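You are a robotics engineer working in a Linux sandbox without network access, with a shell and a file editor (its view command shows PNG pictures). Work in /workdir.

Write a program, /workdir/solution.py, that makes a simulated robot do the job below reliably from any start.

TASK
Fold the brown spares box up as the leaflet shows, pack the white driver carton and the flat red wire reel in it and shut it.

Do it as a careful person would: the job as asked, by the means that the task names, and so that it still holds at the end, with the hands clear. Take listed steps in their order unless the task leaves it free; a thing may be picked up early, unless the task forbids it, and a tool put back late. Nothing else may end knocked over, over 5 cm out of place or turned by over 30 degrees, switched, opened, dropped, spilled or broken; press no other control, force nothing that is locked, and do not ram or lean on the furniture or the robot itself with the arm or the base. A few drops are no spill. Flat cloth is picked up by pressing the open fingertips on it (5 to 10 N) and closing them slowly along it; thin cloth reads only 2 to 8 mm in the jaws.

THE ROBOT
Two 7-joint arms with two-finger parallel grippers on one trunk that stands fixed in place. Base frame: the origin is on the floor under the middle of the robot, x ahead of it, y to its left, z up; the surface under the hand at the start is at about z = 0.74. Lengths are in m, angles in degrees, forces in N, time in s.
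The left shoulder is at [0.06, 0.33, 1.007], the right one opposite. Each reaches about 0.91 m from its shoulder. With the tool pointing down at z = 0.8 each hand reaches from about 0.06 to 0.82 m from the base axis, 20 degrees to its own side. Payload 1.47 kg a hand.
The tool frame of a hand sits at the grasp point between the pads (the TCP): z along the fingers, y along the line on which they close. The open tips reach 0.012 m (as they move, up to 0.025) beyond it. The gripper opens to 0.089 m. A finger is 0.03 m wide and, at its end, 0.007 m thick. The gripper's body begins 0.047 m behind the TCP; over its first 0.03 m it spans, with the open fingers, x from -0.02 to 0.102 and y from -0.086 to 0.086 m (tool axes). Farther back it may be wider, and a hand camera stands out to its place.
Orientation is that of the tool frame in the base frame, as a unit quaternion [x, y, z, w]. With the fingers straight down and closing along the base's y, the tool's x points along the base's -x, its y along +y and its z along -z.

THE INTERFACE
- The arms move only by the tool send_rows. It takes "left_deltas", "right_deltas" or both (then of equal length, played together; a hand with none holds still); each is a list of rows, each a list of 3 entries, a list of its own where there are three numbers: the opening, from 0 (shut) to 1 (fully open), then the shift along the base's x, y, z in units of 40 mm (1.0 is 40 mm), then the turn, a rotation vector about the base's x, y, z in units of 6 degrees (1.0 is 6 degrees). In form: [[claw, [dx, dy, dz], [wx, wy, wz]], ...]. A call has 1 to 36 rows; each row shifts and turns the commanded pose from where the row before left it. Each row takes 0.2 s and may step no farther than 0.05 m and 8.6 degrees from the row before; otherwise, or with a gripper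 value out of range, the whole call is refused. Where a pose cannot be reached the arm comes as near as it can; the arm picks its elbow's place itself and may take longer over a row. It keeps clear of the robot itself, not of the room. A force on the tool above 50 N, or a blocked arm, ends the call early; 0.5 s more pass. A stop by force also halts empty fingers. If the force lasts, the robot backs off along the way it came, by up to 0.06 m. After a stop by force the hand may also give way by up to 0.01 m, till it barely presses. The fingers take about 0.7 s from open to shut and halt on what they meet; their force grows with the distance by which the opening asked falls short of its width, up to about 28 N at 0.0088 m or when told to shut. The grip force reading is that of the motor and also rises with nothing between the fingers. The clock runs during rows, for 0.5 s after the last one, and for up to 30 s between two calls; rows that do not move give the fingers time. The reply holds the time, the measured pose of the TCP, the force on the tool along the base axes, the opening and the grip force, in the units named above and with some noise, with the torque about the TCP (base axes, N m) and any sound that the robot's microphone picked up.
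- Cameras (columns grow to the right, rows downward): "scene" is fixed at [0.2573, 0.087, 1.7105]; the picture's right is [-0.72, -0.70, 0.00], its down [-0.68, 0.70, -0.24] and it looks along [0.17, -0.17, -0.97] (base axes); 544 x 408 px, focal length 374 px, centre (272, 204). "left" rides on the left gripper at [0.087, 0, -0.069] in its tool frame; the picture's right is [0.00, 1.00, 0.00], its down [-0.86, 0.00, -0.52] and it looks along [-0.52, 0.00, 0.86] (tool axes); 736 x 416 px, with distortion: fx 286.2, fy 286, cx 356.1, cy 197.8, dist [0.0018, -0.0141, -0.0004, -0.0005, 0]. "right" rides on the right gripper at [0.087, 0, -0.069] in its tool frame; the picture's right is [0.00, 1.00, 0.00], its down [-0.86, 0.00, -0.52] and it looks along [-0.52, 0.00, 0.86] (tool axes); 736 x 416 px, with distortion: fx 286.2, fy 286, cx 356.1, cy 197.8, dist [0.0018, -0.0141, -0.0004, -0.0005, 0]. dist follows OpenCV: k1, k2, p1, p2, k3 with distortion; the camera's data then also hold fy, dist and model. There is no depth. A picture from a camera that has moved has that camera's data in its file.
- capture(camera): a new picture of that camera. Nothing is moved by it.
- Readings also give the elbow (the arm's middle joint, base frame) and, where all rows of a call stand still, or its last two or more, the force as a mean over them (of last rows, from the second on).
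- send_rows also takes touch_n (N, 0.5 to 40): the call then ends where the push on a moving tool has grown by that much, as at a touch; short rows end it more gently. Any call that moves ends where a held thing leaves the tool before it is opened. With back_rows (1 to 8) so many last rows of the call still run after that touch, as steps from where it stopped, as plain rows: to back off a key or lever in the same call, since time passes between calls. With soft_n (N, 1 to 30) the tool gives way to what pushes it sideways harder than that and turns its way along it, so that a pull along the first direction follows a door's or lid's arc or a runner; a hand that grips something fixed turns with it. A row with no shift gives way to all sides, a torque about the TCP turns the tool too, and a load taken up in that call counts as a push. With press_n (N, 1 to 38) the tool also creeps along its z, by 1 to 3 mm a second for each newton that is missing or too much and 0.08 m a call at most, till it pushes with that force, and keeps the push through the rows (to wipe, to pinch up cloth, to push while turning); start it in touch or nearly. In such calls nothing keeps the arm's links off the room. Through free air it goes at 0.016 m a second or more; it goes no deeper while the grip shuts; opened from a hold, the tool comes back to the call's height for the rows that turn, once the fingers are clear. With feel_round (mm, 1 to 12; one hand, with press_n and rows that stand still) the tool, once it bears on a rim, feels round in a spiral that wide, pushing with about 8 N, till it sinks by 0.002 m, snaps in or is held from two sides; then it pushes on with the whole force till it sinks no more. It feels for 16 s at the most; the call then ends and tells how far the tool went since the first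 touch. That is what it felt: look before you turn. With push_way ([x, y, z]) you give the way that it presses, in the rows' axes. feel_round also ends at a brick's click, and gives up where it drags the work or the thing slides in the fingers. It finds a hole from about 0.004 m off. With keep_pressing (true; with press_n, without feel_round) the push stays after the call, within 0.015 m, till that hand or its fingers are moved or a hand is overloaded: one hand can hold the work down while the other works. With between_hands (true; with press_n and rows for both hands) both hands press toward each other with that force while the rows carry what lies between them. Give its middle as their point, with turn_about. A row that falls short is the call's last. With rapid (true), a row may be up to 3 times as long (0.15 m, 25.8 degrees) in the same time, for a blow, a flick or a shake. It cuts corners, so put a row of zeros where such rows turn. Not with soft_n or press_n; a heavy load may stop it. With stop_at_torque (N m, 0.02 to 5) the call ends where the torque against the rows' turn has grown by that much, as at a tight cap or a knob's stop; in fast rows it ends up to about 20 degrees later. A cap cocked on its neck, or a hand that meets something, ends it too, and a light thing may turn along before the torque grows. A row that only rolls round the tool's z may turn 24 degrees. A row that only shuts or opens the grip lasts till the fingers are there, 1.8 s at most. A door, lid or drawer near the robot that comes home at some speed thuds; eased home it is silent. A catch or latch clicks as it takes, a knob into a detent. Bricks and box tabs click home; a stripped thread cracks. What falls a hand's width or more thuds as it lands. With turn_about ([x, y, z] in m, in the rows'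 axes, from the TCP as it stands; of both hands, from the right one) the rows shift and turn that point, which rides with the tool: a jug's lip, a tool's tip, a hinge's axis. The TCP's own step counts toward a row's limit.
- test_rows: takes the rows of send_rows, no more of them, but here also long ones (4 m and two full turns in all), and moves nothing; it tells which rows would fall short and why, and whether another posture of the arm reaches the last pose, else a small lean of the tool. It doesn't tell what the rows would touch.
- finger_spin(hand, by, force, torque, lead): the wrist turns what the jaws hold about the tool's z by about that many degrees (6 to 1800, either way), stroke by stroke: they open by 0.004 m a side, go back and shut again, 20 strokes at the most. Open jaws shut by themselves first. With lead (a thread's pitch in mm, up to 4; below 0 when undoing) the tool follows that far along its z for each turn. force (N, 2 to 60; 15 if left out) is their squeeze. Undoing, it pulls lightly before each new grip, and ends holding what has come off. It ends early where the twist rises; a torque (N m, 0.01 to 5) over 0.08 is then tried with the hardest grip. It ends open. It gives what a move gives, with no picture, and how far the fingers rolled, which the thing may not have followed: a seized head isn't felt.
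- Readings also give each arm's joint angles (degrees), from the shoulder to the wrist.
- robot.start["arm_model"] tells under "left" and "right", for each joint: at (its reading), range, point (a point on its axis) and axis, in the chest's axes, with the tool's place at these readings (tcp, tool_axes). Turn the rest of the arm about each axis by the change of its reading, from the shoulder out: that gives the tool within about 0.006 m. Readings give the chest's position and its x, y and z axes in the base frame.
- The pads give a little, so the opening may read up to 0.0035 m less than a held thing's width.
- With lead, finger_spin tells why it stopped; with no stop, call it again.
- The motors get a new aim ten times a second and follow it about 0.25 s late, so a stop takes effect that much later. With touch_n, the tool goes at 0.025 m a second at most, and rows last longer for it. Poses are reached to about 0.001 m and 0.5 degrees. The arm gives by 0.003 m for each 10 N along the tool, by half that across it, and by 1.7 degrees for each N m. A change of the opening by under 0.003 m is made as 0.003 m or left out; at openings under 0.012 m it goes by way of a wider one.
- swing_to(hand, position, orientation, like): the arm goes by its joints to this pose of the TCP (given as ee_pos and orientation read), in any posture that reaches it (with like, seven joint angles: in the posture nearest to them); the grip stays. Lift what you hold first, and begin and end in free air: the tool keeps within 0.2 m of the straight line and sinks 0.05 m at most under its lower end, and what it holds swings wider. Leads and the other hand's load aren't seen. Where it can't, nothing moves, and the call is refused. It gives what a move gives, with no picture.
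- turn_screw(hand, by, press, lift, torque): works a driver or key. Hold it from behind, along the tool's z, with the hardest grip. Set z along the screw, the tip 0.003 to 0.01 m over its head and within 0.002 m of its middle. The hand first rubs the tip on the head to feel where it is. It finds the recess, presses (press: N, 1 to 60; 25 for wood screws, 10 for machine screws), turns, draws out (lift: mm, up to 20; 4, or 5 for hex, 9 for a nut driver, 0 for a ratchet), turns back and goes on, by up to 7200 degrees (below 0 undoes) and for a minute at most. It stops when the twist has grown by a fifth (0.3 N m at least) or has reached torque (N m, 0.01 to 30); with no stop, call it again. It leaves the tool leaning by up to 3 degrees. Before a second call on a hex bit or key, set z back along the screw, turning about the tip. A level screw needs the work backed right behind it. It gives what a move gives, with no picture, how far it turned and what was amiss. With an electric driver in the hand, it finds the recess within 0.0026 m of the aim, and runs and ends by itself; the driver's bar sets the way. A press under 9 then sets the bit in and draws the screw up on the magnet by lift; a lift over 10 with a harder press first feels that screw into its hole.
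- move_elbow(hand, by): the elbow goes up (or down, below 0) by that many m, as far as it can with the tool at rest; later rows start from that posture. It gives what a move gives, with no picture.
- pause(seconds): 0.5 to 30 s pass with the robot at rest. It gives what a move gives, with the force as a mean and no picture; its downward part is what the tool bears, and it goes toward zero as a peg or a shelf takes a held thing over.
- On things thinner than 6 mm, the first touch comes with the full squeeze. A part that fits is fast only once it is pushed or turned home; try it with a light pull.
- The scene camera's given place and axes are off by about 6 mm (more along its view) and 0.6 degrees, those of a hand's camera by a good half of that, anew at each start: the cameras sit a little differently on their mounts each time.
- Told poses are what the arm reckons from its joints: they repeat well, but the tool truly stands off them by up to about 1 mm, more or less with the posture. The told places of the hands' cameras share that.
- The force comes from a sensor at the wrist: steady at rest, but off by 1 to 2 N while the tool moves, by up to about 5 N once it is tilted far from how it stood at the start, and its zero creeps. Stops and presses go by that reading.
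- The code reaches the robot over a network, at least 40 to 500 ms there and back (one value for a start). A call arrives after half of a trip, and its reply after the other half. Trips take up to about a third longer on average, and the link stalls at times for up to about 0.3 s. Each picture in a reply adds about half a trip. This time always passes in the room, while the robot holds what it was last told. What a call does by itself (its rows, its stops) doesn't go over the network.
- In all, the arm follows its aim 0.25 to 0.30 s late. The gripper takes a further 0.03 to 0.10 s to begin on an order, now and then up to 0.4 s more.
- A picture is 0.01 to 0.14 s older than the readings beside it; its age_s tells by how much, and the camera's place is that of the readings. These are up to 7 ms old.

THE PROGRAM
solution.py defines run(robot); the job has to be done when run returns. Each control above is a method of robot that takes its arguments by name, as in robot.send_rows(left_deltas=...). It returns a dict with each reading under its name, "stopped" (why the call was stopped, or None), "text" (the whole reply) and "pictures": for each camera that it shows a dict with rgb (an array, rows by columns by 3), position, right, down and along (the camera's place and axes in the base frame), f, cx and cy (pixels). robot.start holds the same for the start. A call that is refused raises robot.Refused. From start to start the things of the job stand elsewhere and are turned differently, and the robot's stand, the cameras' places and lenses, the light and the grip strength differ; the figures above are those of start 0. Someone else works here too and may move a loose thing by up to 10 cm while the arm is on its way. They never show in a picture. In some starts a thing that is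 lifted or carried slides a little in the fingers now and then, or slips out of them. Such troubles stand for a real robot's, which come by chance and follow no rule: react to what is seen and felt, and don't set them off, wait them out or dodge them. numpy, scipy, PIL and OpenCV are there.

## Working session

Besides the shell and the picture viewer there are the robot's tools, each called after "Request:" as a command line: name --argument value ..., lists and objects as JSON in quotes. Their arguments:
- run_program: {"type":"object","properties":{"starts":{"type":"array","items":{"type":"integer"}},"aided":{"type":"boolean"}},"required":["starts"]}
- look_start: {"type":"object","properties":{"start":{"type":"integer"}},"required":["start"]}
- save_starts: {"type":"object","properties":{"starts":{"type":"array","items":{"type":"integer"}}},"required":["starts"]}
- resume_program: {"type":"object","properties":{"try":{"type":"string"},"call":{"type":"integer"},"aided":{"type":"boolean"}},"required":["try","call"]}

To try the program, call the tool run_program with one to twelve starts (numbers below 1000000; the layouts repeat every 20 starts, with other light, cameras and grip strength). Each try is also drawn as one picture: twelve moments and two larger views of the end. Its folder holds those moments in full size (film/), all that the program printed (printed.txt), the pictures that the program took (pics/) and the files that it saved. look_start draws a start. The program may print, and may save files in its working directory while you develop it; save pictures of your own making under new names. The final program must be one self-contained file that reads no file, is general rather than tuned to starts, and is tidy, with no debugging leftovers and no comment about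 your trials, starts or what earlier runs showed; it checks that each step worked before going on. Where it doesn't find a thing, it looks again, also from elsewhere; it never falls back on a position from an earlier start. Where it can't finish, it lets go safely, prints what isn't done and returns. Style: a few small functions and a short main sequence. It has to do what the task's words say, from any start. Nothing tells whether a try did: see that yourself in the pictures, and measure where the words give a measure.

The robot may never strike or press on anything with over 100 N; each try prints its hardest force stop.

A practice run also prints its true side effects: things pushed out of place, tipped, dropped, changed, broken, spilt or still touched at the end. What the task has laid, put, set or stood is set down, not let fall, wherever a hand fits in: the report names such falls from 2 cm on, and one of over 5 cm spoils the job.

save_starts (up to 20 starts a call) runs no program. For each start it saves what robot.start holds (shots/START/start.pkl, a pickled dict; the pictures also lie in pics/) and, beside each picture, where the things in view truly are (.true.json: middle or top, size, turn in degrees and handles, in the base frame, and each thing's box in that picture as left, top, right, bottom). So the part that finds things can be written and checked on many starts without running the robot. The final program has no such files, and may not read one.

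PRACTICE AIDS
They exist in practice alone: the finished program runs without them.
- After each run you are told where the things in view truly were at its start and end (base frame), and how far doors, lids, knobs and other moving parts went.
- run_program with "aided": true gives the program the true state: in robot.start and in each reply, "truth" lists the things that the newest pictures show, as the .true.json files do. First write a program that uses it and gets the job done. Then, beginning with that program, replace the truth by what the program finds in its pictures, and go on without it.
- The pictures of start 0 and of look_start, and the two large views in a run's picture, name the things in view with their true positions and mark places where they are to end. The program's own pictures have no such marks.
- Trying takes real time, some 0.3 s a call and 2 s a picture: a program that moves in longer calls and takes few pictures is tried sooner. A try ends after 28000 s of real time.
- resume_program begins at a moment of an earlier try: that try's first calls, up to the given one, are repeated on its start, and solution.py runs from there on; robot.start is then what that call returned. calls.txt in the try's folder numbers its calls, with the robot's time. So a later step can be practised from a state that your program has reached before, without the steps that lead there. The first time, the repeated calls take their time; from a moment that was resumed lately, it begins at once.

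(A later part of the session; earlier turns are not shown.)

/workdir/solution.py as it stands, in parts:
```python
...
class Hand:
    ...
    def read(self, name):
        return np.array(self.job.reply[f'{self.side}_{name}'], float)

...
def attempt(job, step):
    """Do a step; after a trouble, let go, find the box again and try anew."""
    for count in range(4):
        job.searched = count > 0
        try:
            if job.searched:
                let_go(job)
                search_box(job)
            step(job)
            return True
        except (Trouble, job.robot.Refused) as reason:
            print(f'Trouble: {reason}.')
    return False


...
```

View /workdir/tmp/fin107.png

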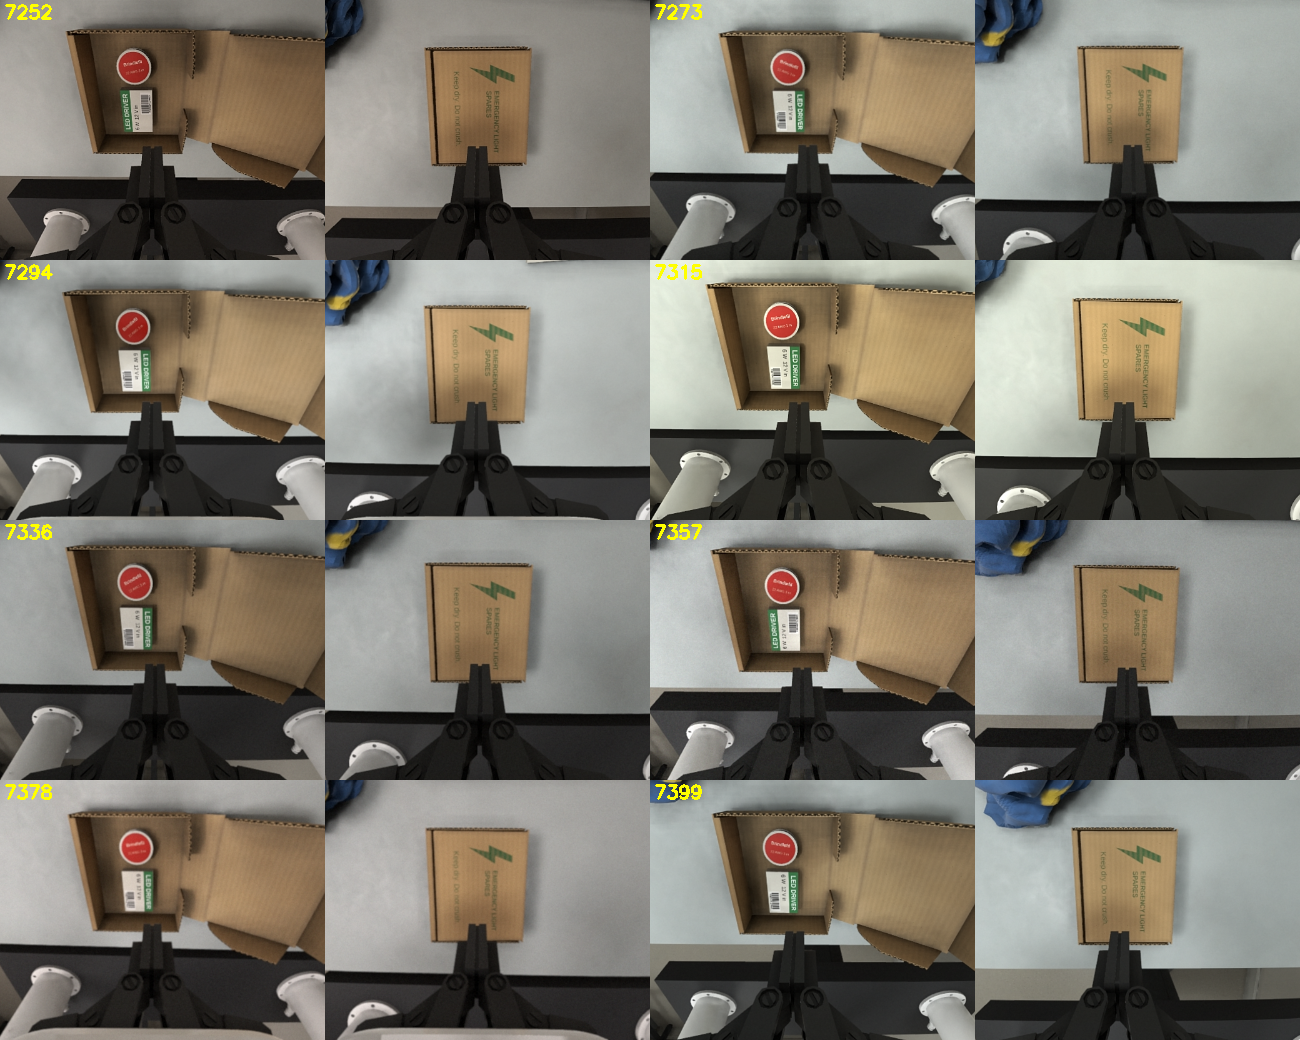

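View /workdir/runs/107_start7399/film.png

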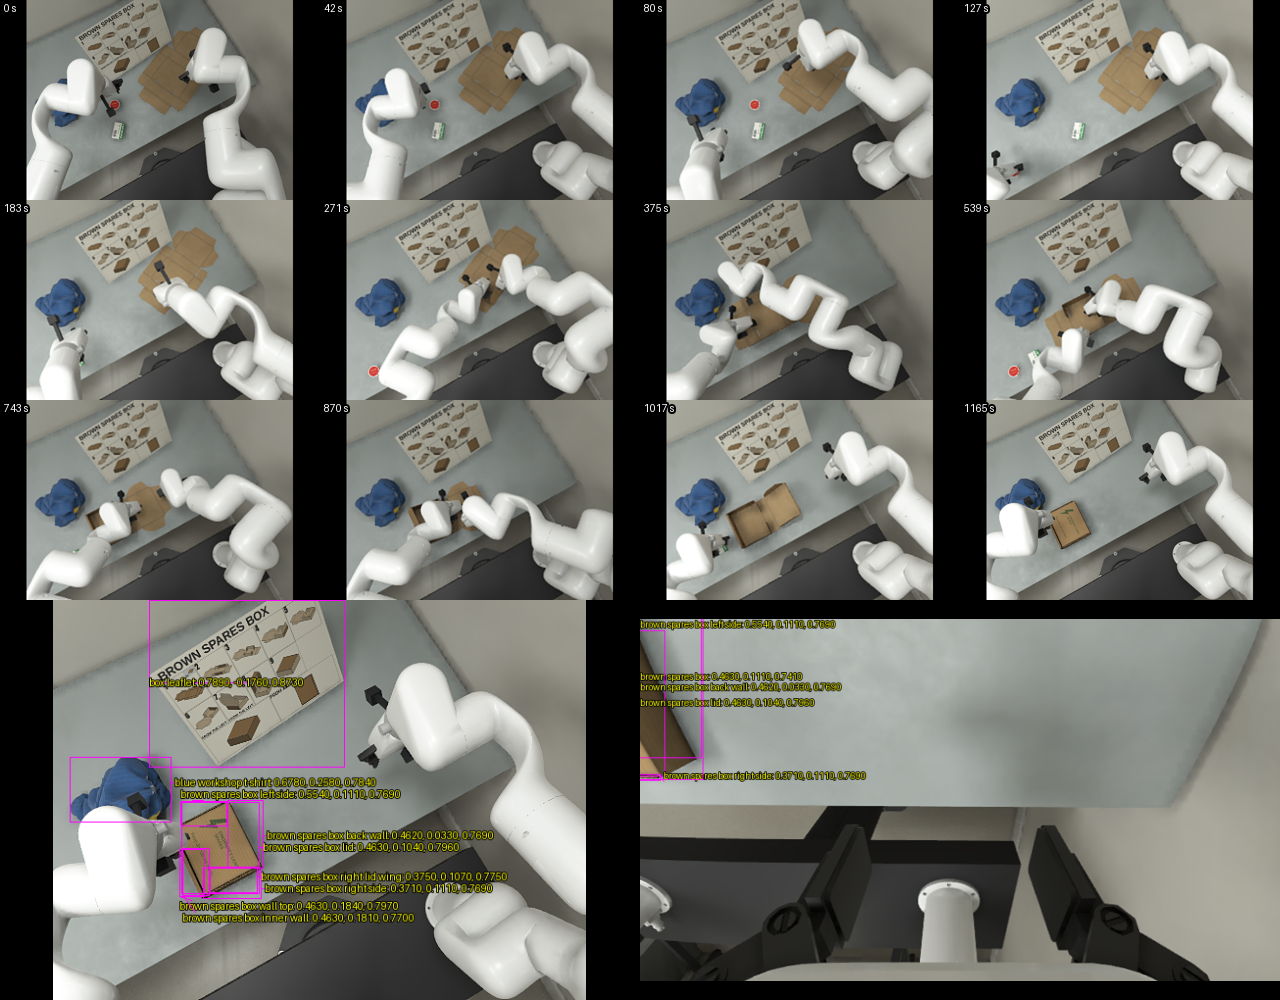

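```bash
cd /workdir && cat bd; cat ex; ls dev src; cat dev/*.py | head -150
```

```text
#!/usr/bin/env python3
"""bd [last] | bd RUN first [last] | bd final"""
import sys,glob,json,py_compile
a=sys.argv[1:]; src=''.join(open(f'/workdir/src/{f}.py').read() for f in ('a_base','b_see','c_steps')); cfg={}
if a!=['final']:
    if len(a)==1: cfg['last']=int(a[0])
    if len(a)>=2:
        d=(glob.glob(f'/workdir/runs/{a[0]}') or sorted(glob.glob(f'/workdir/runs/{a[0]}*')))[-1]
        l=[l for l in open(d+'/printed.txt') if l.startswith(f'#STEP {a[1]} ')][0].split(' ',4)
        cfg={'first':int(a[1]),'call':int(l[3]),'state':json.loads(l[4])}
        if len(a)>2: cfg['last']=int(a[2])
        print(d.split('/')[-1],'call',cfg['call'])
    src+=f'\n_CFG = {cfg!r}\n'+open('/workdir/src/dbg.py').read()
open('/workdir/solution.py','w').write(src); py_compile.compile('/workdir/solution.py',doraise=True)
#!/usr/bin/env python3
"""ex RUN step call  < code   (body of exp(job), with L, R, peek)"""
import sys,glob,json,py_compile,textwrap
a=sys.argv[1:]; src=''.join(open(f'/workdir/src/{f}.py').read() for f in ('a_base','b_see','c_steps'))
d=(glob.glob(f'/workdir/runs/{a[0]}') or sorted(glob.glob(f'/workdir/runs/{a[0]}*')))[-1]
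l=[l for l in open(d+'/printed.txt') if l.startswith(f'#STEP {a[1]} ')][0].split(' ',4)
cfg={'first':0,'call':int(a[2]) if len(a)>2 else int(l[3]),'state':json.loads(l[4])}
if len(a)>2: cfg['state']['gaps']=None
print(d.split('/')[-1],'call',cfg['call'])
src+='\ndef exp(job):\n    L, R = job.left, job.right\n'+textwrap.indent(sys.stdin.read(),'    ')+'\nSTEPS = [exp]\ndef let_go(job): pass\ndef attempt(job, step): step(job); return True\n'
src+=f'\n_CFG = {cfg!r}\n'+open('/workdir/src/dbg.py').read()
open('/workdir/solution.py','w').write(src); py_compile.compile('/workdir/solution.py',doraise=True)
dev:
e1.py
e10.py
e11.py
e12.py
e13.py
e14.py
e15.py
e16.py
e17.py
e18.py
e19.py
e2.py
e20.py
e21.py
e3.py
e4.py
e5.py
e6.py
e7.py
e8.py
e9.py
lib.py
p.py

src:
a_base.py
b_see.py
c_steps.py
dbg.py
def run(robot):
    b = Bot(robot)
    D = tool([0,0,-1],[-1,0,0])
    b.go(right=[([400,-120,900], D, 89)], still=2)
    t = np.radians(59)
    RL = tool([0,-np.sin(t),-np.cos(t)], [0,0,-1])
    b.swing('left', A(400,60,960), RL)
    print(b.st['text'])
    b.snap('left')
    b.go(right=[(None, None, 0)], still=5)
    b.snap('left')
    b.go(right=[(None, tool([0,0,-1],[0,1,0]), 0)], still=2)
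    b.go(right=[(None, tool([0,0,-1],[1,0.01,0]), 0)], still=2)
    b.snap('left')
    b.go(right=[([400,-60,900], None, 0)], still=2)
    b.snap('left')
    b.go(right=[([400,-120,900], None, 0)], still=2)
    b.go(right=[(None, tool([0,0,-1],[0,-1,0]), 0)], still=2)
    b.snap('left')
    b.go(right=[(None, None, 89)], still=5)
    b.snap('left')
    b.go(right=[([400,-50,900], None, 89)], still=2)
    b.snap('left')
    b.go(right=[(None, None, 0)], still=5)
    b.snap('left')
    print(b.st['text'])
    b.go(left=[([400,250,1000], None, None)])
    b.go(right=[([400,-120,900], None, 0)], still=2)
    b.go(right=[([400,-120,775], None, 0)], still=2)
    b.go(right=[([400,-120,760], None, 0)], step=2, touch_n=3)
    print(b.st['text'])
    for i in range(4):
        p,R = b.pose('right')
        b.go(right=[(p-[0,0,1], None, 0)], still=3)
    for i in range(3):
        b.go(right=[(None, None, 0)], still=3)
    print(b.st['text'])
    b.go(right=[(b.pose('right')[0]+[0,0,30], None, 0)], still=3)
def run(robot):
    b = Bot(robot); b.snap('right'); b.boxframe()
    turn(b, 'right', [-120,-130,110], [(0,1),(1,0)])
    ear(b, 'right', -1, -1, [1,0,0])
    up(b, 'left', 110, (0,50))
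    turn(b, 'left', [60,200,120], [(0,-1),(1,0),(0,1)])
    hold(b, 'right', tool(Z(0,-1,30), [1,0,0]), [0,-30], 30)
    b.snap('left'); b.boxframe()
    ear(b, 'left', 1, 1, [0,1,0])
    ear(b, 'left', -1, 1, [0,1,0])
    pry(b, 'left', (0,190.5), (0,1), 114, 7, 45, sign=1)
    fin()
def run(robot):
    b = Bot(robot); b.snap('left'); b.boxframe()
    b.swing('left', *tipat([-60,150,130], tool(DOWN,[1,1,0]))[:2])
    ear(b, 'left', -1, 1, [1,1,0])
    pry(b, 'left', (0,190.5), (0,1), 114, 11, 42, sign=1)
    fin()
def run(robot):
    b = Bot(robot); b.snap('left'); b.boxframe(); h = 'left'
    pry(b, h, (0,190.5), (0,1), 55, 12, 55, sign=1)
    fold(b, h, (0,134), (0,1), 55, 20, 125, 0, sign=1)
    R = tool(DOWN, [1,0,0])
    b.go(left=[tipat([0,150,110], R, 70)]); b.go(left=[tipat([0,150,25], R, 70)])
    b.go(left=[tipat([0,135,25], R, 0)], step=4, still=4, tag='pinch'); b.snap(h)
    b.go(left=[tipat([0,80+55*np.cos(t),25+54*np.sin(t)], R, 0) for t in np.radians(np.linspace(0,75,11)[1:])], step=8, still=2, tag='raised'); b.snap(h)
    p = b.pose(h)[0]
    b.go(left=[(p+[0,25,0], R, 80)], step=5, still=2); up(b, h, 50); b.snap(h)
    fin()
def run(robot):
    b = Bot(robot); b.snap('left'); b.boxframe(); h = 'left'
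    R = tool(DOWN, [1,0,0])
    F1 = lambda v, z, g=50: tipat([0,v+g/2,z], R, g)
    b.go(left=[F1(160,120), F1(160,66)])
    for v, z in ((120,68),(90,70),(66,70),(51,64),(41,56),(40,45),(40,30),(40,12)):
        b.go(left=[F1(v,z)], step=5, still=2, tag=f'{v},{z}'); b.snap(h)
    for g in (30,18,10,0):
        b.go(left=[tipat([0,78.5-max(g,9.7)/2,12], R, g)], step=3, still=3, tag=f'g{g}'); b.snap(h)
    b.go(left=[(None,None,40)], still=3); b.snap(h)
    up(b, h, 90); b.snap(h)
    fin()
def run(robot):
    b = Bot(robot); b.boxframe()
    RL = tool(Z(0,1,30), [1,0,0])
    b.swing('left', *tipat([0,60,130], RL)[:2])
    b.swing('right', *tipat([-170,-20,120], tool([0,0,-1],[1,0,0]))[:2])
    hold(b, 'left', RL, [0,40], 35, [-0.3,0,-1])
    pry(b, 'right', (-146.5,-10), (-1,0), 55, 14, 50)
    fold(b, 'right', (-91.5,-10), (-1,0), 55, 20, 138, 20, push=9)
    up(b, 'left', 100, (0,60))
    b.snap('right'); b.boxframe()
    R = tool(DOWN, [0,1,0])
    b.go(right=[tipat([-95,-10,100], R, 50)]); b.go(right=[tipat([-95,-10,15], R, 50)])
    b.go(right=[tipat([-91.5,-10,15], R, 0)], still=4, tag='pinch')
    b.o = A(425,-120,740); b.F = Rot.identity()
    b.go(right=[tipat([-91.5,-10,15], R, 0)], step=10, turn=3, still=2)
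    b.go(right=[(None,None,50)], still=3); up(b, 'right', 90)
    b.snap('right'); b.boxframe()
    b.go(right=[tipat([100,-60,110], tool(DOWN,[-1,0,0]))])
    hold(b, 'left', RL, [-20,45], 35)
    pry(b, 'right', (146.5,-20), (1,0), 55, 14, 45)
    b.boxframe()
    fold(b, 'right', (91.5,-20), (1,0), 55, 20, 138, 20, push=9)
    ear(b, 'right', 1, -1, [-1,0,0])
    turn(b, 'right', [-100,-130,110], [(0,1),(1,0)])
    ear(b, 'right', -1, -1, [1,0,0])
    up(b, 'left', 110, (0,100))
    hold(b, 'right', tool(Z(0,-1,30), [1,0,0]), [0,-20], 30)
    b.snap('left'); b.boxframe()
    ear(b, 'left', 1, 1, [1,1,0]); nudge(b, 'left', 1, 55, [1,1,0])
    ear(b, 'left', -1, 1, [1,1,0]); nudge(b, 'left', -1, 55, [1,1,0])
    h = 'left'
    pry(b, h, (0,190.5), (0,1), 55, 12, 55, sign=1)
    fold(b, h, (0,134), (0,1), 55, 20, 125, 0, sign=1)
    R = tool(DOWN, [1,0,0])
    b.go(left=[tipat([0,150,110], R, 70)]); b.go(left=[tipat([0,150,25], R, 70)])
    b.go(left=[tipat([0,134,25], R, 0)], step=4, still=4, tag='pinch')
    b.go(left=[tipat([0,80+54*np.cos(t),25+50*np.sin(t)], R, 0) for t in np.radians(np.linspace(0,75,11)[1:])], step=8, still=2, tag='raised'); b.snap(h)
    p = b.pose(h)[0]
    b.go(left=[(p+[0,25,0], R, 80)], step=5, still=2); up(b, h, 50); b.snap(h)
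    fin()
def run(robot):
    b = Bot(robot); b.snap('left'); b.boxframe(); h = 'left'
    def F2(v, z, lean, g, gg=None):
        w = tipat([0,v,z], tool(Z(0,1,lean), [1,0,0]), g, (0,-g/2,0))
        return (w[0], w[1], g if gg is None else gg)
    b.go(left=[F2(79,13,0,28), F2(79,10,0,25)], step=2, still=2, tag='a'); b.snap(h)
    b.go(left=[F2(79,9,0,21,0)], step=2, still=4, tag='shut'); b.snap(h); print(b.st['left_gripper_force'])
    b.go(left=[F2(79,9,5,17,0)], step=2, turn=2, still=3, tag='roll'); b.snap(h)
    b.go(left=[F2(79,9,10,14,0)], step=2, turn=2, still=3, tag='roll'); b.snap(h)
    b.go(left=[F2(79,9,10,10,0)], step=2, turn=2, still=3, tag='push'); b.snap(h)
    b.go(left=[F2(79,9,0,10,0)], step=2, turn=2, still=3, tag='back'); b.snap(h)
    b.go(left=[(None,None,24)], still=3); b.snap(h)
    fin()
def run(robot):
    b = Bot(robot); b.snap('left'); b.boxframe(); h = 'right'
    R = tool(DOWN, [1,0,0])
    b.go(left=[tipat([0,73,20], R, 24)]); b.go(left=[tipat([0,73,20], R, 10)[:2]+(0,)], still=4, tag='pinch')
    up(b, h, 130, (0,-120))
    b.o = A(425,-50,740); b.F = Rot.identity()
    b.go(left=[tipat([0,73,20], R, 10)[:2]+(0,)], step=10, turn=3, still=2); b.snap('left')
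    turn(b, h, [0,-330,100], [(1,1),(0,1)])
    b.snap(h)
    pry(b, h, (0,-321), (0,-1), 46, 12, 55)
    fold(b, h, (0,-275), (0,-1), 46, 20, 120, 0)
    b.go(right=[tipat([0,-285,100], R, 60)]); b.go(right=[tipat([0,-285,18], R, 60)])
    b.go(right=[tipat([0,-275,18], R, 0)], step=4, still=4, tag='pinch')
    at = lambda a, r=198: tipat([0,-76.5-r*np.cos(np.radians(a)),18+r*np.sin(np.radians(a))], R, 0)
    for a in (30,60,90):
        b.go(right=[at(t) for t in np.arange(a-24,a+1,6)], still=2, tag=f'up{a}'); b.snap(h)
    b.snap('scene')
    b.go(right=[at(t) for t in np.arange(84,-1,-6)], still=2, tag='down'); b.snap(h)
```

```bash
cd /workdir && for d in runs/10[567]_start*; do echo -n "$(basename $d) "; ls $d/pics | grep png | sort -n | sed -E 's/^[0-9]+_(.).*/\1/' | tr -d '\n'; echo; done
```

```text
105_start7000 lrslrllllrrrrlrlllllrrrrrrrrrllllrrrrrrrrrllllllll
105_start7021 lrslrllllrrrrlrlllllllrrrrrrrrrllllrrrrrrrrrrllllllll
105_start7042 lrslrllllrrrrlrlllllrrrrrrrrrllllrrrrrrrrrllllllll
105_start7063 lrslrllllrrrrlrlllllrrrrrrrrrllllrrrrrrrrrllllllll
106_start7084 lrslrllllrrrrlrlllllrrrrrrrrrllllrrrrrrrrrllllllll
106_start7105 lrslrllllrrrrlrlllllrrrrrrrrrllllrrrrrrrrrrllllllll
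106_start7126 lrslrllllrrrrlrlllllrrrrrrrrrllllrrrrrrrrrllllllll
106_start7147 lrslrllllrrrrlrlllllrrrrrrrrrllllrrrrrrrrrrllllllll
106_start7168 lrslrllllrrrrlrlllllrrrrrrrrrllllrrrrrrrrrllllllll
106_start7189 lrslrllllrrrrlrlllrlllllrrrrrrrrrllllrrrrrrrrrrllllllll
106_start7210 lrslrllllrrrrlrllllllrrrrrrrrrllllrrrrrrrrrrllllllll
106_start7231 lrslrllllrrrrlrlllllrrrrrrrrrllllrrrrrrrrrrllllllll
107_start7252 lrslrllllrrrrlrlllllrrrrrrrrrllllrrrrrrrrrrllllllll
107_start7273 lrslrllllrrrrlrlllllrrrrrrrrrllllrrrrrrrrrllllllll
107_start7294 lrslrllllrrrrlrlllllrrrrrrrrrrllllrrrrrrrrrrllllllllll
107_start7315 lrslrllllrrrrlrlllllrrrrrrrrrllllrrrrrrrrrllllllll
107_start7336 lrslrllllrrrrlrlllllrrrrrrrrrllllrrrrrrrrrrllllllll
107_start7357 lrslrllllrrrrlrlllllrrrrrrrrrllllrrrrrrrrrrllllllll
107_start7378 lrslrllllrrrrlrlllllrrrrrrrrrllllrrrrrrrrrllllllll
107_start7399 lrslrllllrrrrlrlllllrrrrrrrrrllllrrrrrrrrrllllllll
```

```bash
cd /workdir && cat > tmp/ext.py <<'E'
import glob,cv2,numpy as np
rows=[]
for d,sl in (('105_start7021',slice(13,22)),('106_start7189',slice(15,24)),('106_start7210',slice(13,22)),('107_start7294',slice(-10,-1))):
    P=sorted(glob.glob(f'runs/{d}/pics/*.png'),key=lambda p:int(p.split('/')[-1].split('_')[0]))[sl]
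    t=[]
    for p in P:
        i=cv2.resize(cv2.imread(p)[:,110:630],(300,240)); cv2.putText(i,d[-4:]+' '+p.split('/')[-1][:-4],(4,18),0,0.55,(0,255,255),2); t.append(i)
    t.append(0*t[0]); rows+= [np.hstack(t[:5]),np.hstack(t[5:])]
cv2.imwrite('tmp/ext.png',np.vstack(rows))
E
python3 tmp/ext.py; cat src/dbg.py
```

```text
# ================================================================ development only
import sys as _sys, json as _json
np.set_printoptions(precision=1, suppress=True, linewidth=220)
_AB = {'right side':'near side','left side':'far side','right back ear':'near back ear','left back ear':'far back ear','right front ear':'near front ear','left front ear':'far front ear','right lid wing':'near wing','left lid wing':'far wing','lid flap':'flap'}
_ini = lambda n: ''.join(w[0] for w in n.split()) + ('l' if n == 'flap' else '')
class _Spy:
    def __init__(s, robot):
        s.r = robot; s.start = robot.start; s.Refused = robot.Refused; s.n = _CFG.get('call', 0); s.job = None; s.truth = {}; s.seen = {}
    def __getattr__(s, name):
        def call(**kw):
            r = getattr(s.r, name)(**kw); s.n += 1
            f = _sys._getframe(1); st = []
            while f and f.f_code.co_name != 'run': st.append(f.f_code.co_name); f = f.f_back
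            st = [x for x in st if x not in ('g', 'call', 'peek', 'send', 'go', '<lambda>', '<listcomp>', 'shape')]
            out = f"{s.n} {'<'.join(st[:2])}"
            if name == 'capture':
                s.truth = {t['name'].replace('brown spares box', '').strip() or 'box': t for t in r.get('truth', [])}
                if s.truth:
                    out += ' TRUE ' + ' '.join(f"{_ini(_AB.get(k, k))}={v['now']:.{int(k in ('wall top', 'inner wall'))}f}" for k, v in sorted(s.truth.items()) if 'now' in v and abs(v['now']) > 1.4 and not ('ear' in k and 84 < v['now'] < 92))
                    out += ''.join(f" {k[-6:]}({v['centre'][0]*1000:.0f},{v['centre'][1]*1000:.0f},{wrap(v['yaw']-180):.1f}{', tilt %s' % v['tilt'] if v.get('tilt') else ''})" for k, v in s.truth.items() if k == 'box' or k in ('white driver carton', 'flat red wire reel') and ('sight' in st or 'shut_lid' in st or 'survey' in st))
                    for k, v in s.truth.items():
                        if 'leaflet' in k or 'shirt' in k:
                            c = np.array(v['centre']) * 1000; o = s.seen.setdefault(k, c)
                            if np.linalg.norm(c - o) > 1.5: out += f' MOVED {k[-7:]} {c - o}'; s.seen[k] = c
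                if s.job.box and {'look', 'overlook', 'shut_lid'} & set(st):
                    import pickle; pic = dict(r['pictures'][kw['camera']]); pic['rgb'] = cv2.imencode('.png', np.uint8(pic['rgb']))[1]
                    with open('looks.pkl', 'ab') as f: pickle.dump((s.n, st, pic, getattr(s.job, kw['camera']).mount.copy(), tuple(s.job.box), dict(s.job.angles), _sys._getframe(3).f_locals.get('name'), s.truth), f)
            elif name != 'pause':
                side = kw.get('hand') or ('left' if 'left_deltas' in kw else 'right'); h = getattr(s.job, side); s.job.reply = {**s.job.reply, **r}
                b = s.job.box if s.job.box and 'near side' in s.job.angles or 'fold_panel' in st or 'pry' in st or 'bend' in st else BASE
                out += f" {side[0]} {b.local(h.tip())} F{rotation(-b.yaw*UP).apply(h.read('ft_force'))} g{h.opening():.1f}"
                q = h.read('joint angles'); X = h.read('elbow')[1] * 1000 - 110 * Rotation.from_euler('ZYZ', q[:3], degrees=True).apply([0, 1, 0])[1]
                if side == 'right': out += f" X{X:.0f}"
                if 'swing' in st or name == 'move_elbow' or side == 'right' and X < -465: out += f" q{np.int32(q)}"
                if r['stopped']: out += ' STOP ' + r['stopped'].split(': ', 1)[-1][:44].replace('the force on the tool changed by as much as ', 'touch')
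                for l in r['text'].split('\n'):
                    if 'heard' in l or 'short by' in l: out += ' <<' + l.replace('hand out of reach, approached as far as the arm can', '')[:150]
            if name in ('capture', 'pause') and 'heard' in r['text']: out += ' <<' + [l for l in r['text'].split('\n') if 'heard' in l][0]
            print('   ' + ' '.join(out.split()))
            return r
        return call
_fmt = lambda p: '(%.1f,%.1f,%.1f)' % tuple(p)
def _wrap_fn(name, show):
    fn = globals()[name]
    def g(*a, **k):
        r = fn(*a, **k); print(' *', name, show(r, *a)); return r
    g.__name__ = name; globals()[name] = g
_wrap_fn('fit_box', lambda r, *a: f"{_fmt(r[0])} {r[2]:.0f} " + ' '.join(f"{_ini(k)}={r[1][k]:.0f}" for k in (a[3] if len(a) > 3 else ()) if r[1].get(k)))
_wrap_fn('fit_angle', lambda r, *a: f'{a[3]} {r}')
_wrap_fn('fit_mount', lambda r, *a: f'{_fmt(r)} {a[0][0].mount*[1,1,1,10,10,10]}')
_wrap_fn('best_spot', lambda r, *a: _fmt(r))
_wrap_fn('sight', lambda r, *a: f'{a[1]} {_fmt(r)}')
_wrap_fn('pry', lambda r, *a: r)
def peek(hand, cam=None): hand.job.robot.capture(camera=cam or hand.side)
def peeking(hand):
    send = hand.send
    def g(*a): r = send(*a); peek(hand); return r
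    hand.send = g
_run = run
def run(robot):
    spy = _Spy(robot); global Job, STEPS
    J = Job
    def make(r):
        j = spy.job = J(r); st = _CFG.get('state')
        if st:
            j.box = Place(*st['box']); j.goal = st['goal'] and Place(*st['goal']); j.angles = st['angles']; j.items = {k: Place(*v) for k, v in st['items'].items()}
            for h, m, g in zip((j.left, j.right), st['mounts'], st['gaps'] or [0 if h.read('gripper_force') > 10 else h.gap for h in (j.left, j.right)]): h.mount[:] = m; h.gap = g
            j.clicks = st.get('clicks', 0); j.left.pressing, j.right.pressing = st.get('pressing', (False, False))
        return j
    Job = make
    def logged(i, step):
        def g(j):
            print('#STEP', i, step.__name__, spy.n, _json.dumps({'goal': j.goal and list(map(float, j.goal)), 'box': j.box and list(map(float, j.box)), 'angles': {k: float(v) for k, v in j.angles.items()}, 'items': {k: list(map(float, v)) for k, v in j.items.items()}, 'mounts': [j.left.mount.tolist(), j.right.mount.tolist()], 'clicks': j.clicks, 'pressing': [j.left.pressing, j.right.pressing], 'gaps': [float(j.left.gap), float(j.right.gap)]}))
            step(j)
        g.__name__ = step.__name__
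        return g
    STEPS = [logged(i, f) for i, f in enumerate(STEPS)][_CFG.get('first', 0):_CFG.get('last', 99) + 1]
    try: _run(spy)
    finally: print(' ' * 2500)
```

View /workdir/tmp/ext.png

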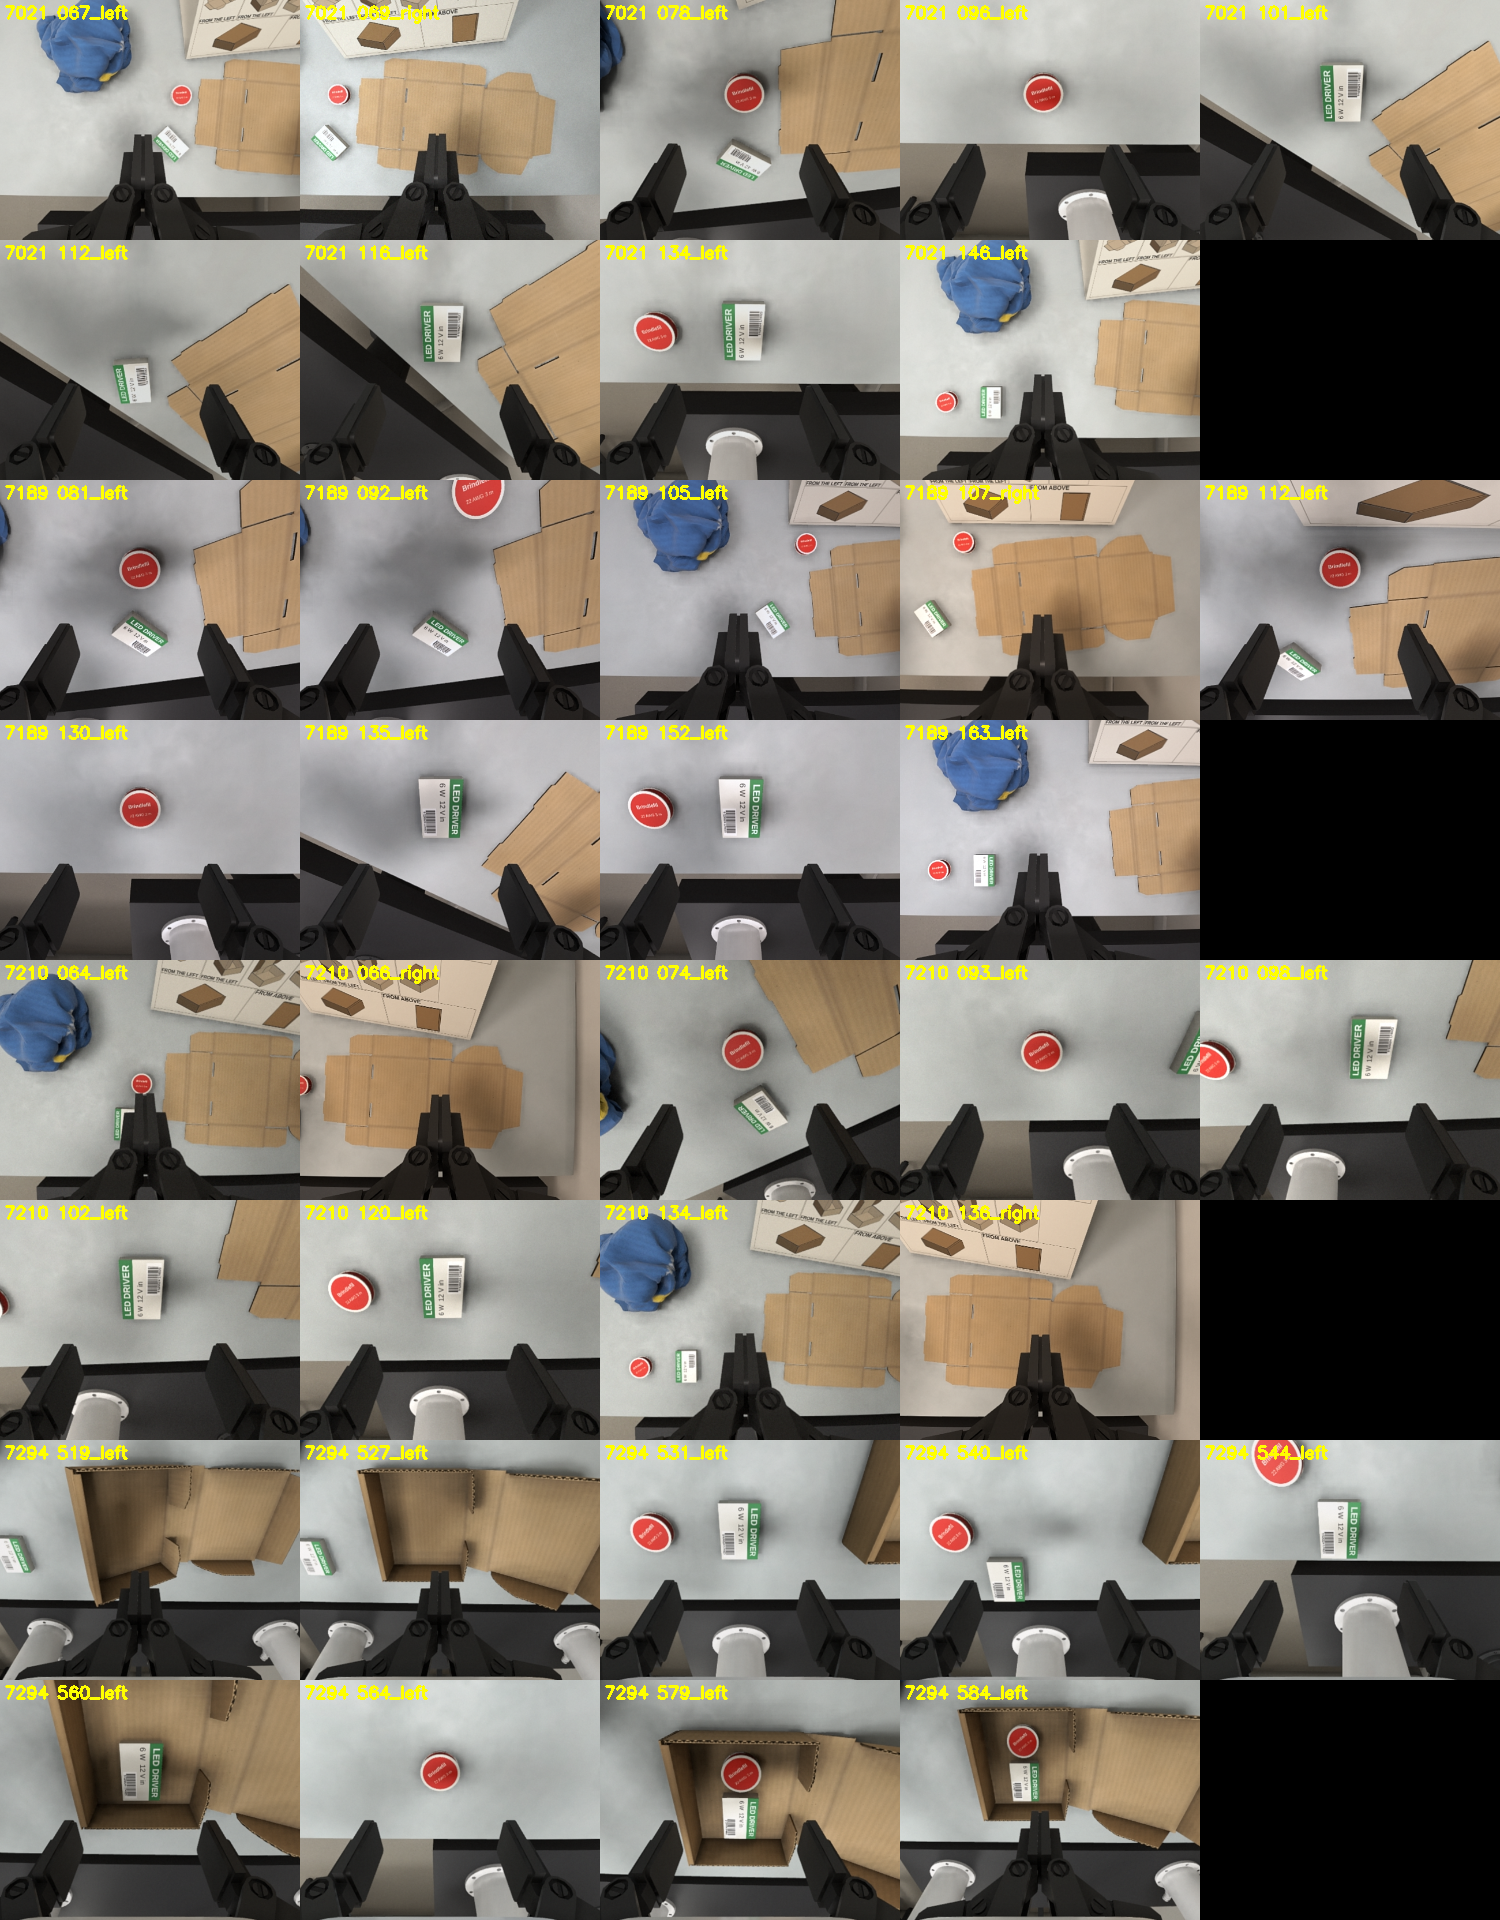

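```bash
cd /workdir && ./bd && python3 - <<'E'
s=open('solution.py').read()
assert s.count("job.searched = count > 0")==1
s=s.replace("job.searched = count > 0","job.searched = count > 0 or job.box is not None")
open('solution.py','w').write(s)
E
cat lf sm
```

```text
#!/bin/bash
# lf RUNPREFIX n : compact log
cd /workdir; for d in runs/$1*; do echo "== $d"; grep -v '^ *$' $d/printed.txt | grep -v '^#STEP' | tail -${2:-40} | sed 's/fw=90 iw=[0-9.]* //; s/wt=[0-9.]* //; s/[fn]s=89 //g; s/<attempt//; s/^ *//' | cut -c1-${3:-130}; done
#!/bin/bash
# summary of runs with this prefix
cd /workdir; for d in runs/$1*; do r=$(basename $d); echo "== $r $(grep -o '^#STEP [0-9]* [a-z_]* [0-9]*' $d/printed.txt | awk '{printf "%s:%s ", $2, $4}')"
./lg $r 'Not done|Trouble|folded|blocked|limit|short|E-4[3-9]|Error|False|MOVED|lifted|carry.*left the' 40 | grep -v '^==' | grep -v 'rise<survey' | sed 's/TRUE.*MOVED/MOVED/' | cut -c1-${2:-170}; done
```

Request:
run_program --starts '[5,18]' --aided true

```text
start 5: the program ran to its end; ended at 1426 s after 802 calls; force stops 0; side effects: none; picture: runs/108_start5/film.png
truly, at the start (base frame, m): brown spares box middle [0.4, -0.166, 0.741], turned -177.0 degrees; white driver carton middle [0.301, 0.095, 0.748], turned 130.0 degrees; brown spares box inside top [0.4, -0.168, 0.743], turned -177.0 degrees; flat red wire reel middle [0.426, 0.161, 0.748], turned -89.0 degrees; brown spares box back wall middle [0.406, -0.27, 0.741], turned to -0.0 degrees (shut 90.0, open 0.0); brown spares box inner wall middle [0.391, -0.001, 0.741], turned to -0.0 degrees (shut 90.0, open 0.0); blue workshop t-shirt middle [0.578, 0.358, 0.784], its own corners (two of the hem, then the upper outer ends) [[0.672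, 0.366, 0.744], [0.568, 0.339, 0.742], [0.658, 0.487, 0.752], [0.647, 0.298, 0.741]], the middle of its top edge [0.467, 0.39, 0.744], 12% lying open; brown spares box right back ear middle [0.287, -0.275, 0.741], turned to 0.0 degrees (shut 90.0, open 0.0); brown spares box left back ear middle [0.525, -0.262, 0.741], turned to 0.0 degrees (shut 90.0, open 0.0); brown spares box right side middle [0.281, -0.172, 0.741], turned to -0.0 degrees (shut 90.0, open 0.0); brown spares box left side middle [0.519, -0.159, 0.741], turned to -0.0 degrees (shut 90.0, open 0.0); brown spares box wall top middle [0.393, -0.031, 0.741], turned to -0.0 degrees (shut 90.0, open 0.0); brown spares box lid middle [0.412, -0.369, 0.741], turned to 0.0 degrees (shut 90.0, open 0.0); brown spares box front wall middle [0.395, -0.062, 0.741], turned to -0.0 degrees (shut 90.0, open 0.0); brown spares box right lid wing middle [0.304, -0.378, 0.741], turned to 0.0 degrees (shut 90.0, open 0.0); brown spares box left lid wing middle [0.52, -0.366, 0.741], turned to 0.0 degrees (shut 90.0, open 0.0)
truly, at the end (base frame, m): brown spares box middle [0.38, 0.118, 0.741], turned -180.0 degrees; brown spares box wall top middle [0.38, 0.192, 0.797], turned to 89.2 degrees (shut 90.0, open 0.0); brown spares box lid middle [0.38, 0.111, 0.796], turned to 92.9 degrees (shut 90.0, open 0.0); brown spares box lid flap middle [0.38, 0.184, 0.772], turned to 86.9 degrees (shut 90.0, open 0.0); brown spares box inner wall middle [0.38, 0.188, 0.77], turned to 90.1 degrees (shut 90.0, open 0.0); brown spares box front wall middle [0.38, 0.195, 0.769], turned to 89.5 degrees (shut 90.0, open 0.0); brown spares box right lid wing middle [0.293, 0.114, 0.775], turned to 88.1 degrees (shut 90.0, open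 0.0); brown spares box left lid wing middle [0.468, 0.114, 0.775], turned to 88.1 degrees (shut 90.0, open 0.0); brown spares box right side middle [0.288, 0.118, 0.769], turned to 89.4 degrees (shut 90.0, open 0.0); brown spares box left side middle [0.472, 0.118, 0.769], turned to 89.4 degrees (shut 90.0, open 0.0); brown spares box back wall middle [0.38, 0.041, 0.769], turned to 87.7 degrees (shut 90.0, open 0.0); brown spares box left back ear middle [0.443, 0.045, 0.769], turned to 89.5 degrees (shut 90.0, open 0.0); blue workshop t-shirt middle [0.578, 0.358, 0.784], its own corners (two of the hem, then the upper outer ends) [[0.672, 0.366, 0.744], [0.568, 0.339, 0.742], [0.658, 0.487, 0.752], [0.647, 0.298, 0.741]], the middle of its top edge [0.467, 0.39, 0.744], 12% lying open; box leaflet middle [0.689, -0.05, 0.873], turned -78.0 degrees
truly, parts that move: brown spares box back wall turns from 90 (shut) to 0 (open) degrees: -0 at the start, -0.4 to 90.5 on the way, 87.7 at the end; brown spares box inner wall turns from 90 (shut) to 0 (open) degrees: -0 at the start, -7.7 to 108.5 on the way, 90.1 at the end; brown spares box right back ear turns from 90 (shut) to 0 (open) degrees: 0 at the start, -10.3 to 162.1 on the way, 89.4 at the end; brown spares box left back ear turns from 90 (shut) to 0 (open) degrees: 0 at the start, -13.5 to 161.8 on the way, 89.5 at the end; brown spares box right side turns from 90 (shut) to 0 (open) degrees: -0 at the start, -0 to 139.7 on the way, 89.4 at the end; brown spares box left side turns from 90 (shut) to 0 (open) degrees: -0 at the start, -0 to 141.2 on the way, 89.4 at the end; brown spares box wall top turns from 90 (shut) to 0 (open) degrees: -0 at the start, -0 to 111.3 on the way, 89.2 at the end; brown spares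 box lid turns from 90 (shut) to 0 (open) degrees: 0 at the start, -0.4 to 92.9 on the way, 92.9 at the end

start 18: the program ran to its end; ended at 1444 s after 815 calls; force stops 0; side effects: none; picture: runs/108_start18/film.png
truly, at the start (base frame, m): brown spares box middle [0.41, -0.123, 0.741], turned -169.0 degrees; white driver carton middle [0.347, 0.224, 0.748], turned 172.0 degrees; brown spares box inside top [0.41, -0.124, 0.743], turned -169.0 degrees; flat red wire reel middle [0.437, 0.189, 0.748], turned -99.0 degrees; brown spares box left back ear middle [0.547, -0.2, 0.741], turned to 0.0 degrees (shut 90.0, open 0.0); brown spares box left side middle [0.527, -0.1, 0.741], turned to -0.0 degrees (shut 90.0, open 0.0); brown spares box back wall middle [0.43, -0.225, 0.741], turned to -0.0 degrees (shut 90.0, open 0.0); brown spares box left lid wing middle [0.556, -0.305, 0.741], turned to 0.0 degrees (shut 90.0, open 0.0); brown spares box lid middle [0.449, -0.322, 0.741], turned to 0.0 degrees (shut 90.0, open 0.0); brown spares box left front ear middle [0.507, 0.001, 0.741], turned to -0.0 degrees (shut 90.0, open 0.0); box leaflet middle [0.681, 0.011, 0.873], turned -85.0 degrees; brown spares box front wall middle [0.39, -0.02, 0.741], turned to -0.0 degrees (shut 90.0, open 0.0); brown spares box right back ear middle [0.313, -0.246, 0.741], turned to 0.0 degrees (shut 90.0, open 0.0); brown spares box right side middle [0.293, -0.146, 0.741], turned to -0.0 degrees (shut 90.0, open 0.0); brown spares box wall top middle [0.384, 0.01, 0.741], turned to -0.0 degrees (shut 90.0, open 0.0); brown spares box right lid wing middle [0.344, -0.346, 0.741], turned to 0.0 degrees (shut 90.0, open 0.0)
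truly, at the end (base frame, m): brown spares box middle [0.383, 0.118, 0.741], turned 180.0 degrees; brown spares box wall top middle [0.384, 0.191, 0.797], turned to 88.1 degrees (shut 90.0, open 0.0); brown spares box lid middle [0.383, 0.111, 0.796], turned to 92.7 degrees (shut 90.0, open 0.0); brown spares box lid flap middle [0.384, 0.183, 0.772], turned to 87.1 degrees (shut 90.0, open 0.0); brown spares box inner wall middle [0.384, 0.187, 0.77], turned to 91.1 degrees (shut 90.0, open 0.0); brown spares box front wall middle [0.384, 0.195, 0.769], turned to 89.5 degrees (shut 90.0, open 0.0); brown spares box right lid wing middle [0.296, 0.114, 0.775], turned to 88.1 degrees (shut 90.0, open 0.0); brown spares box left lid wing middle [0.471, 0.113, 0.775], turned to 88.1 degrees (shut 90.0, open 0.0); brown spares box right side middle [0.292, 0.118, 0.769], turned to 89.3 degrees (shut 90.0, open 0.0); brown spares box left side middle [0.475, 0.117, 0.769], turned to 89.3 degrees (shut 90.0, open 0.0); brown spares box back wall middle [0.383, 0.04, 0.769], turned to 87.7 degrees (shut 90.0, open 0.0); brown spares box left back ear middle [0.445, 0.044, 0.769], turned to 89.6 degrees (shut 90.0, open 0.0); box leaflet middle [0.681, 0.011, 0.873], turned -85.0 degrees; blue workshop t-shirt middle [0.578, 0.408, 0.784], its own corners (two of the hem, then the upper outer ends) [[0.672, 0.416, 0.744], [0.568, 0.389, 0.742], [0.658, 0.537, 0.752], [0.647, 0.348, 0.741]], the middle of its top edge [0.467, 0.44, 0.744], 12% lying open
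truly, parts that move: brown spares box left back ear turns from 90 (shut) to 0 (open) degrees: 0 at the start, -12.6 to 162.9 on the way, 89.6 at the end; brown spares box left side turns from 90 (shut) to 0 (open) degrees: -0 at the start, -0 to 140.8 on the way, 89.3 at the end; brown spares box back wall turns from 90 (shut) to 0 (open) degrees: -0 at the start, -0.6 to 90.5 on the way, 87.7 at the end; brown spares box left lid wing turns from 90 (shut) to 0 (open) degrees: 0 at the start, 0 to 162.5 on the way, 88.1 at the end; brown spares box lid turns from 90 (shut) to 0 (open) degrees: 0 at the start, -0.4 to 92.7 on the way, 92.7 at the end; brown spares box left front ear turns from 90 (shut) to 0 (open) degrees: -0 at the start, -12.6 to 161.7 on the way, 89.6 at the end; brown spares box front wall turns from 90 (shut) to 0 (open) degrees: -0 at the start, -0 to 90.9 on the way, 89.5 at the end; brown spares box right back ear turns from 90 (shut) to 0 (open) degrees: 0 at the start, -10 to 161.9 on the way, 89.5 at the end
```

```bash
cd /workdir && grep -h -E "Trouble|Not done|folded|MOVED|lifted clear" runs/108_start*/printed.txt | cut -c1-150; ./bd final && for d in runs/10[567]_start*; do cmp solution.py $d/solution.py || echo DIFF $d; done; grep -n -i -E "truth|open\(|pickle|imwrite|_CFG|debug|TODO" solution.py; grep -n "print(" solution.py; grep -n "#" solution.py | grep -v -- "-----"; python3 -m pyflakes solution.py 2>&1 | head; wc -l solution.py
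```

```text
The box is folded, packed and shut.
The box is folded, packed and shut.
389:def footprint(place, margin=0):
673:        blocked = clutter(shots) & ~np.bool_(footprint(job.box, 14))
1161:            print(f'The {hand.side} hand could not be lifted clear.')
1175:            print(f'Trouble: {reason}.')
1188:            print('Not done:', ', '.join(later.__name__.replace('_', ' ') for later in STEPS[index:]))
1191:        print('The box is folded, packed and shut.')
710:    sag = 1.4 * inward[0] * UP  # the arm dips as it pushes away from the trunk
841:        height = np.interp(a, (0, 105, 162), (16, 25, 14))  # rising keeps the ear off the floor
893:    if job.edges:  # the felt edge trues the box's place
1064:SPRUNG = {'back wall': 50, 'lid': 45}  # where a lid that was not tucked in comes to rest
python3.13: No module named pyflakes
1192 solution.py
```

```bash
cd /workdir && for d in runs/0[4-9]* runs/10[0-4]*; do [ -f $d/printed.txt ] || continue; if ! grep -q "TRUE" $d/printed.txt && head -1 $d/calls.txt | grep -q "^1 " ; then echo "$(basename $d) calls=$(wc -l < $d/calls.txt) dbg=$(grep -c '^#STEP' $d/printed.txt) $(grep -h -E '^(Trouble|Not done|The box)' $d/printed.txt | tr '\n' ' ' | cut -c1-150)"; fi; done
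```

```text
051_start5 calls=488 dbg=1 
052_start5 calls=497 dbg=1 The box is folded, packed and shut. 
078_start5000 calls=539 dbg=0 The box is folded, packed and shut. 
078_start5021 calls=525 dbg=0 The box is folded, packed and shut. 
078_start5042 calls=537 dbg=0 The box is folded, packed and shut. 
078_start5063 calls=532 dbg=0 The box is folded, packed and shut. 
078_start5084 calls=537 dbg=0 The box is folded, packed and shut. 
078_start5105 calls=549 dbg=0 The box is folded, packed and shut. 
079_start5126 calls=536 dbg=0 The box is folded, packed and shut. 
079_start5147 calls=557 dbg=0 The box is folded, packed and shut. 
079_start5168 calls=583 dbg=0 Trouble: the box is not where it was. The box is folded, packed and shut. 
079_start5189 calls=553 dbg=0 The box is folded, packed and shut. 
079_start5210 calls=547 dbg=0 The box is folded, packed and shut. 
079_start5231 calls=556 dbg=0 The box is folded, packed and shut. 
079_start5252 calls=524 dbg=0 The box is folded, packed and shut. 
080_start5273 calls=534 dbg=0 The box is folded, packed and shut. 
080_start5294 calls=737 dbg=0 Trouble: the box is not where it was. Trouble: the left arm cannot reach its place. Trouble: the left arm cannot reach its place. Trouble: the lid doe
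080_start5315 calls=543 dbg=0 The box is folded, packed and shut. 
080_start5336 calls=543 dbg=0 The box is folded, packed and shut. 
080_start5357 calls=523 dbg=0 The box is folded, packed and shut. 
080_start5378 calls=436 dbg=0 Trouble: the right arm ran into something. Trouble: the right arm ran into something. Trouble: the right arm ran into something. Trouble: the right ar
080_start5399 calls=543 dbg=0 The box is folded, packed and shut. 
086_start6168 calls=543 dbg=0 The box is folded, packed and shut. 
086_start6210 calls=546 dbg=0 The box is folded, packed and shut. 
086_start6252 calls=549 dbg=0 The box is folded, packed and shut. 
086_start6294 calls=544 dbg=0 The box is folded, packed and shut. 
086_start6315 calls=544 dbg=0 The box is folded, packed and shut. 
086_start6378 calls=530 dbg=0 The box is folded, packed and shut. 
087_start6000 calls=568 dbg=0 The box is folded, packed and shut. 
087_start6021 calls=583 dbg=0 Trouble: the right arm ran into something. The box is folded, packed and shut. 
087_start6042 calls=543 dbg=0 The box is folded, packed and shut. 
087_start6063 calls=556 dbg=1 The box is folded, packed and shut. 
087_start6084 calls=543 dbg=0 The box is folded, packed and shut. 
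087_start6105 calls=554 dbg=0 The box is folded, packed and shut. 
087_start6126 calls=551 dbg=0 The box is folded, packed and shut. 
088_start6063 calls=495 dbg=1 
093_start6063 calls=511 dbg=1 The box is folded, packed and shut. 
100_start5294 calls=128 dbg=1 The box is folded, packed and shut. 
101_start5294 calls=132 dbg=1 The box is folded, packed and shut. 
102_start5294 calls=128 dbg=1 The box is folded, packed and shut. 
```

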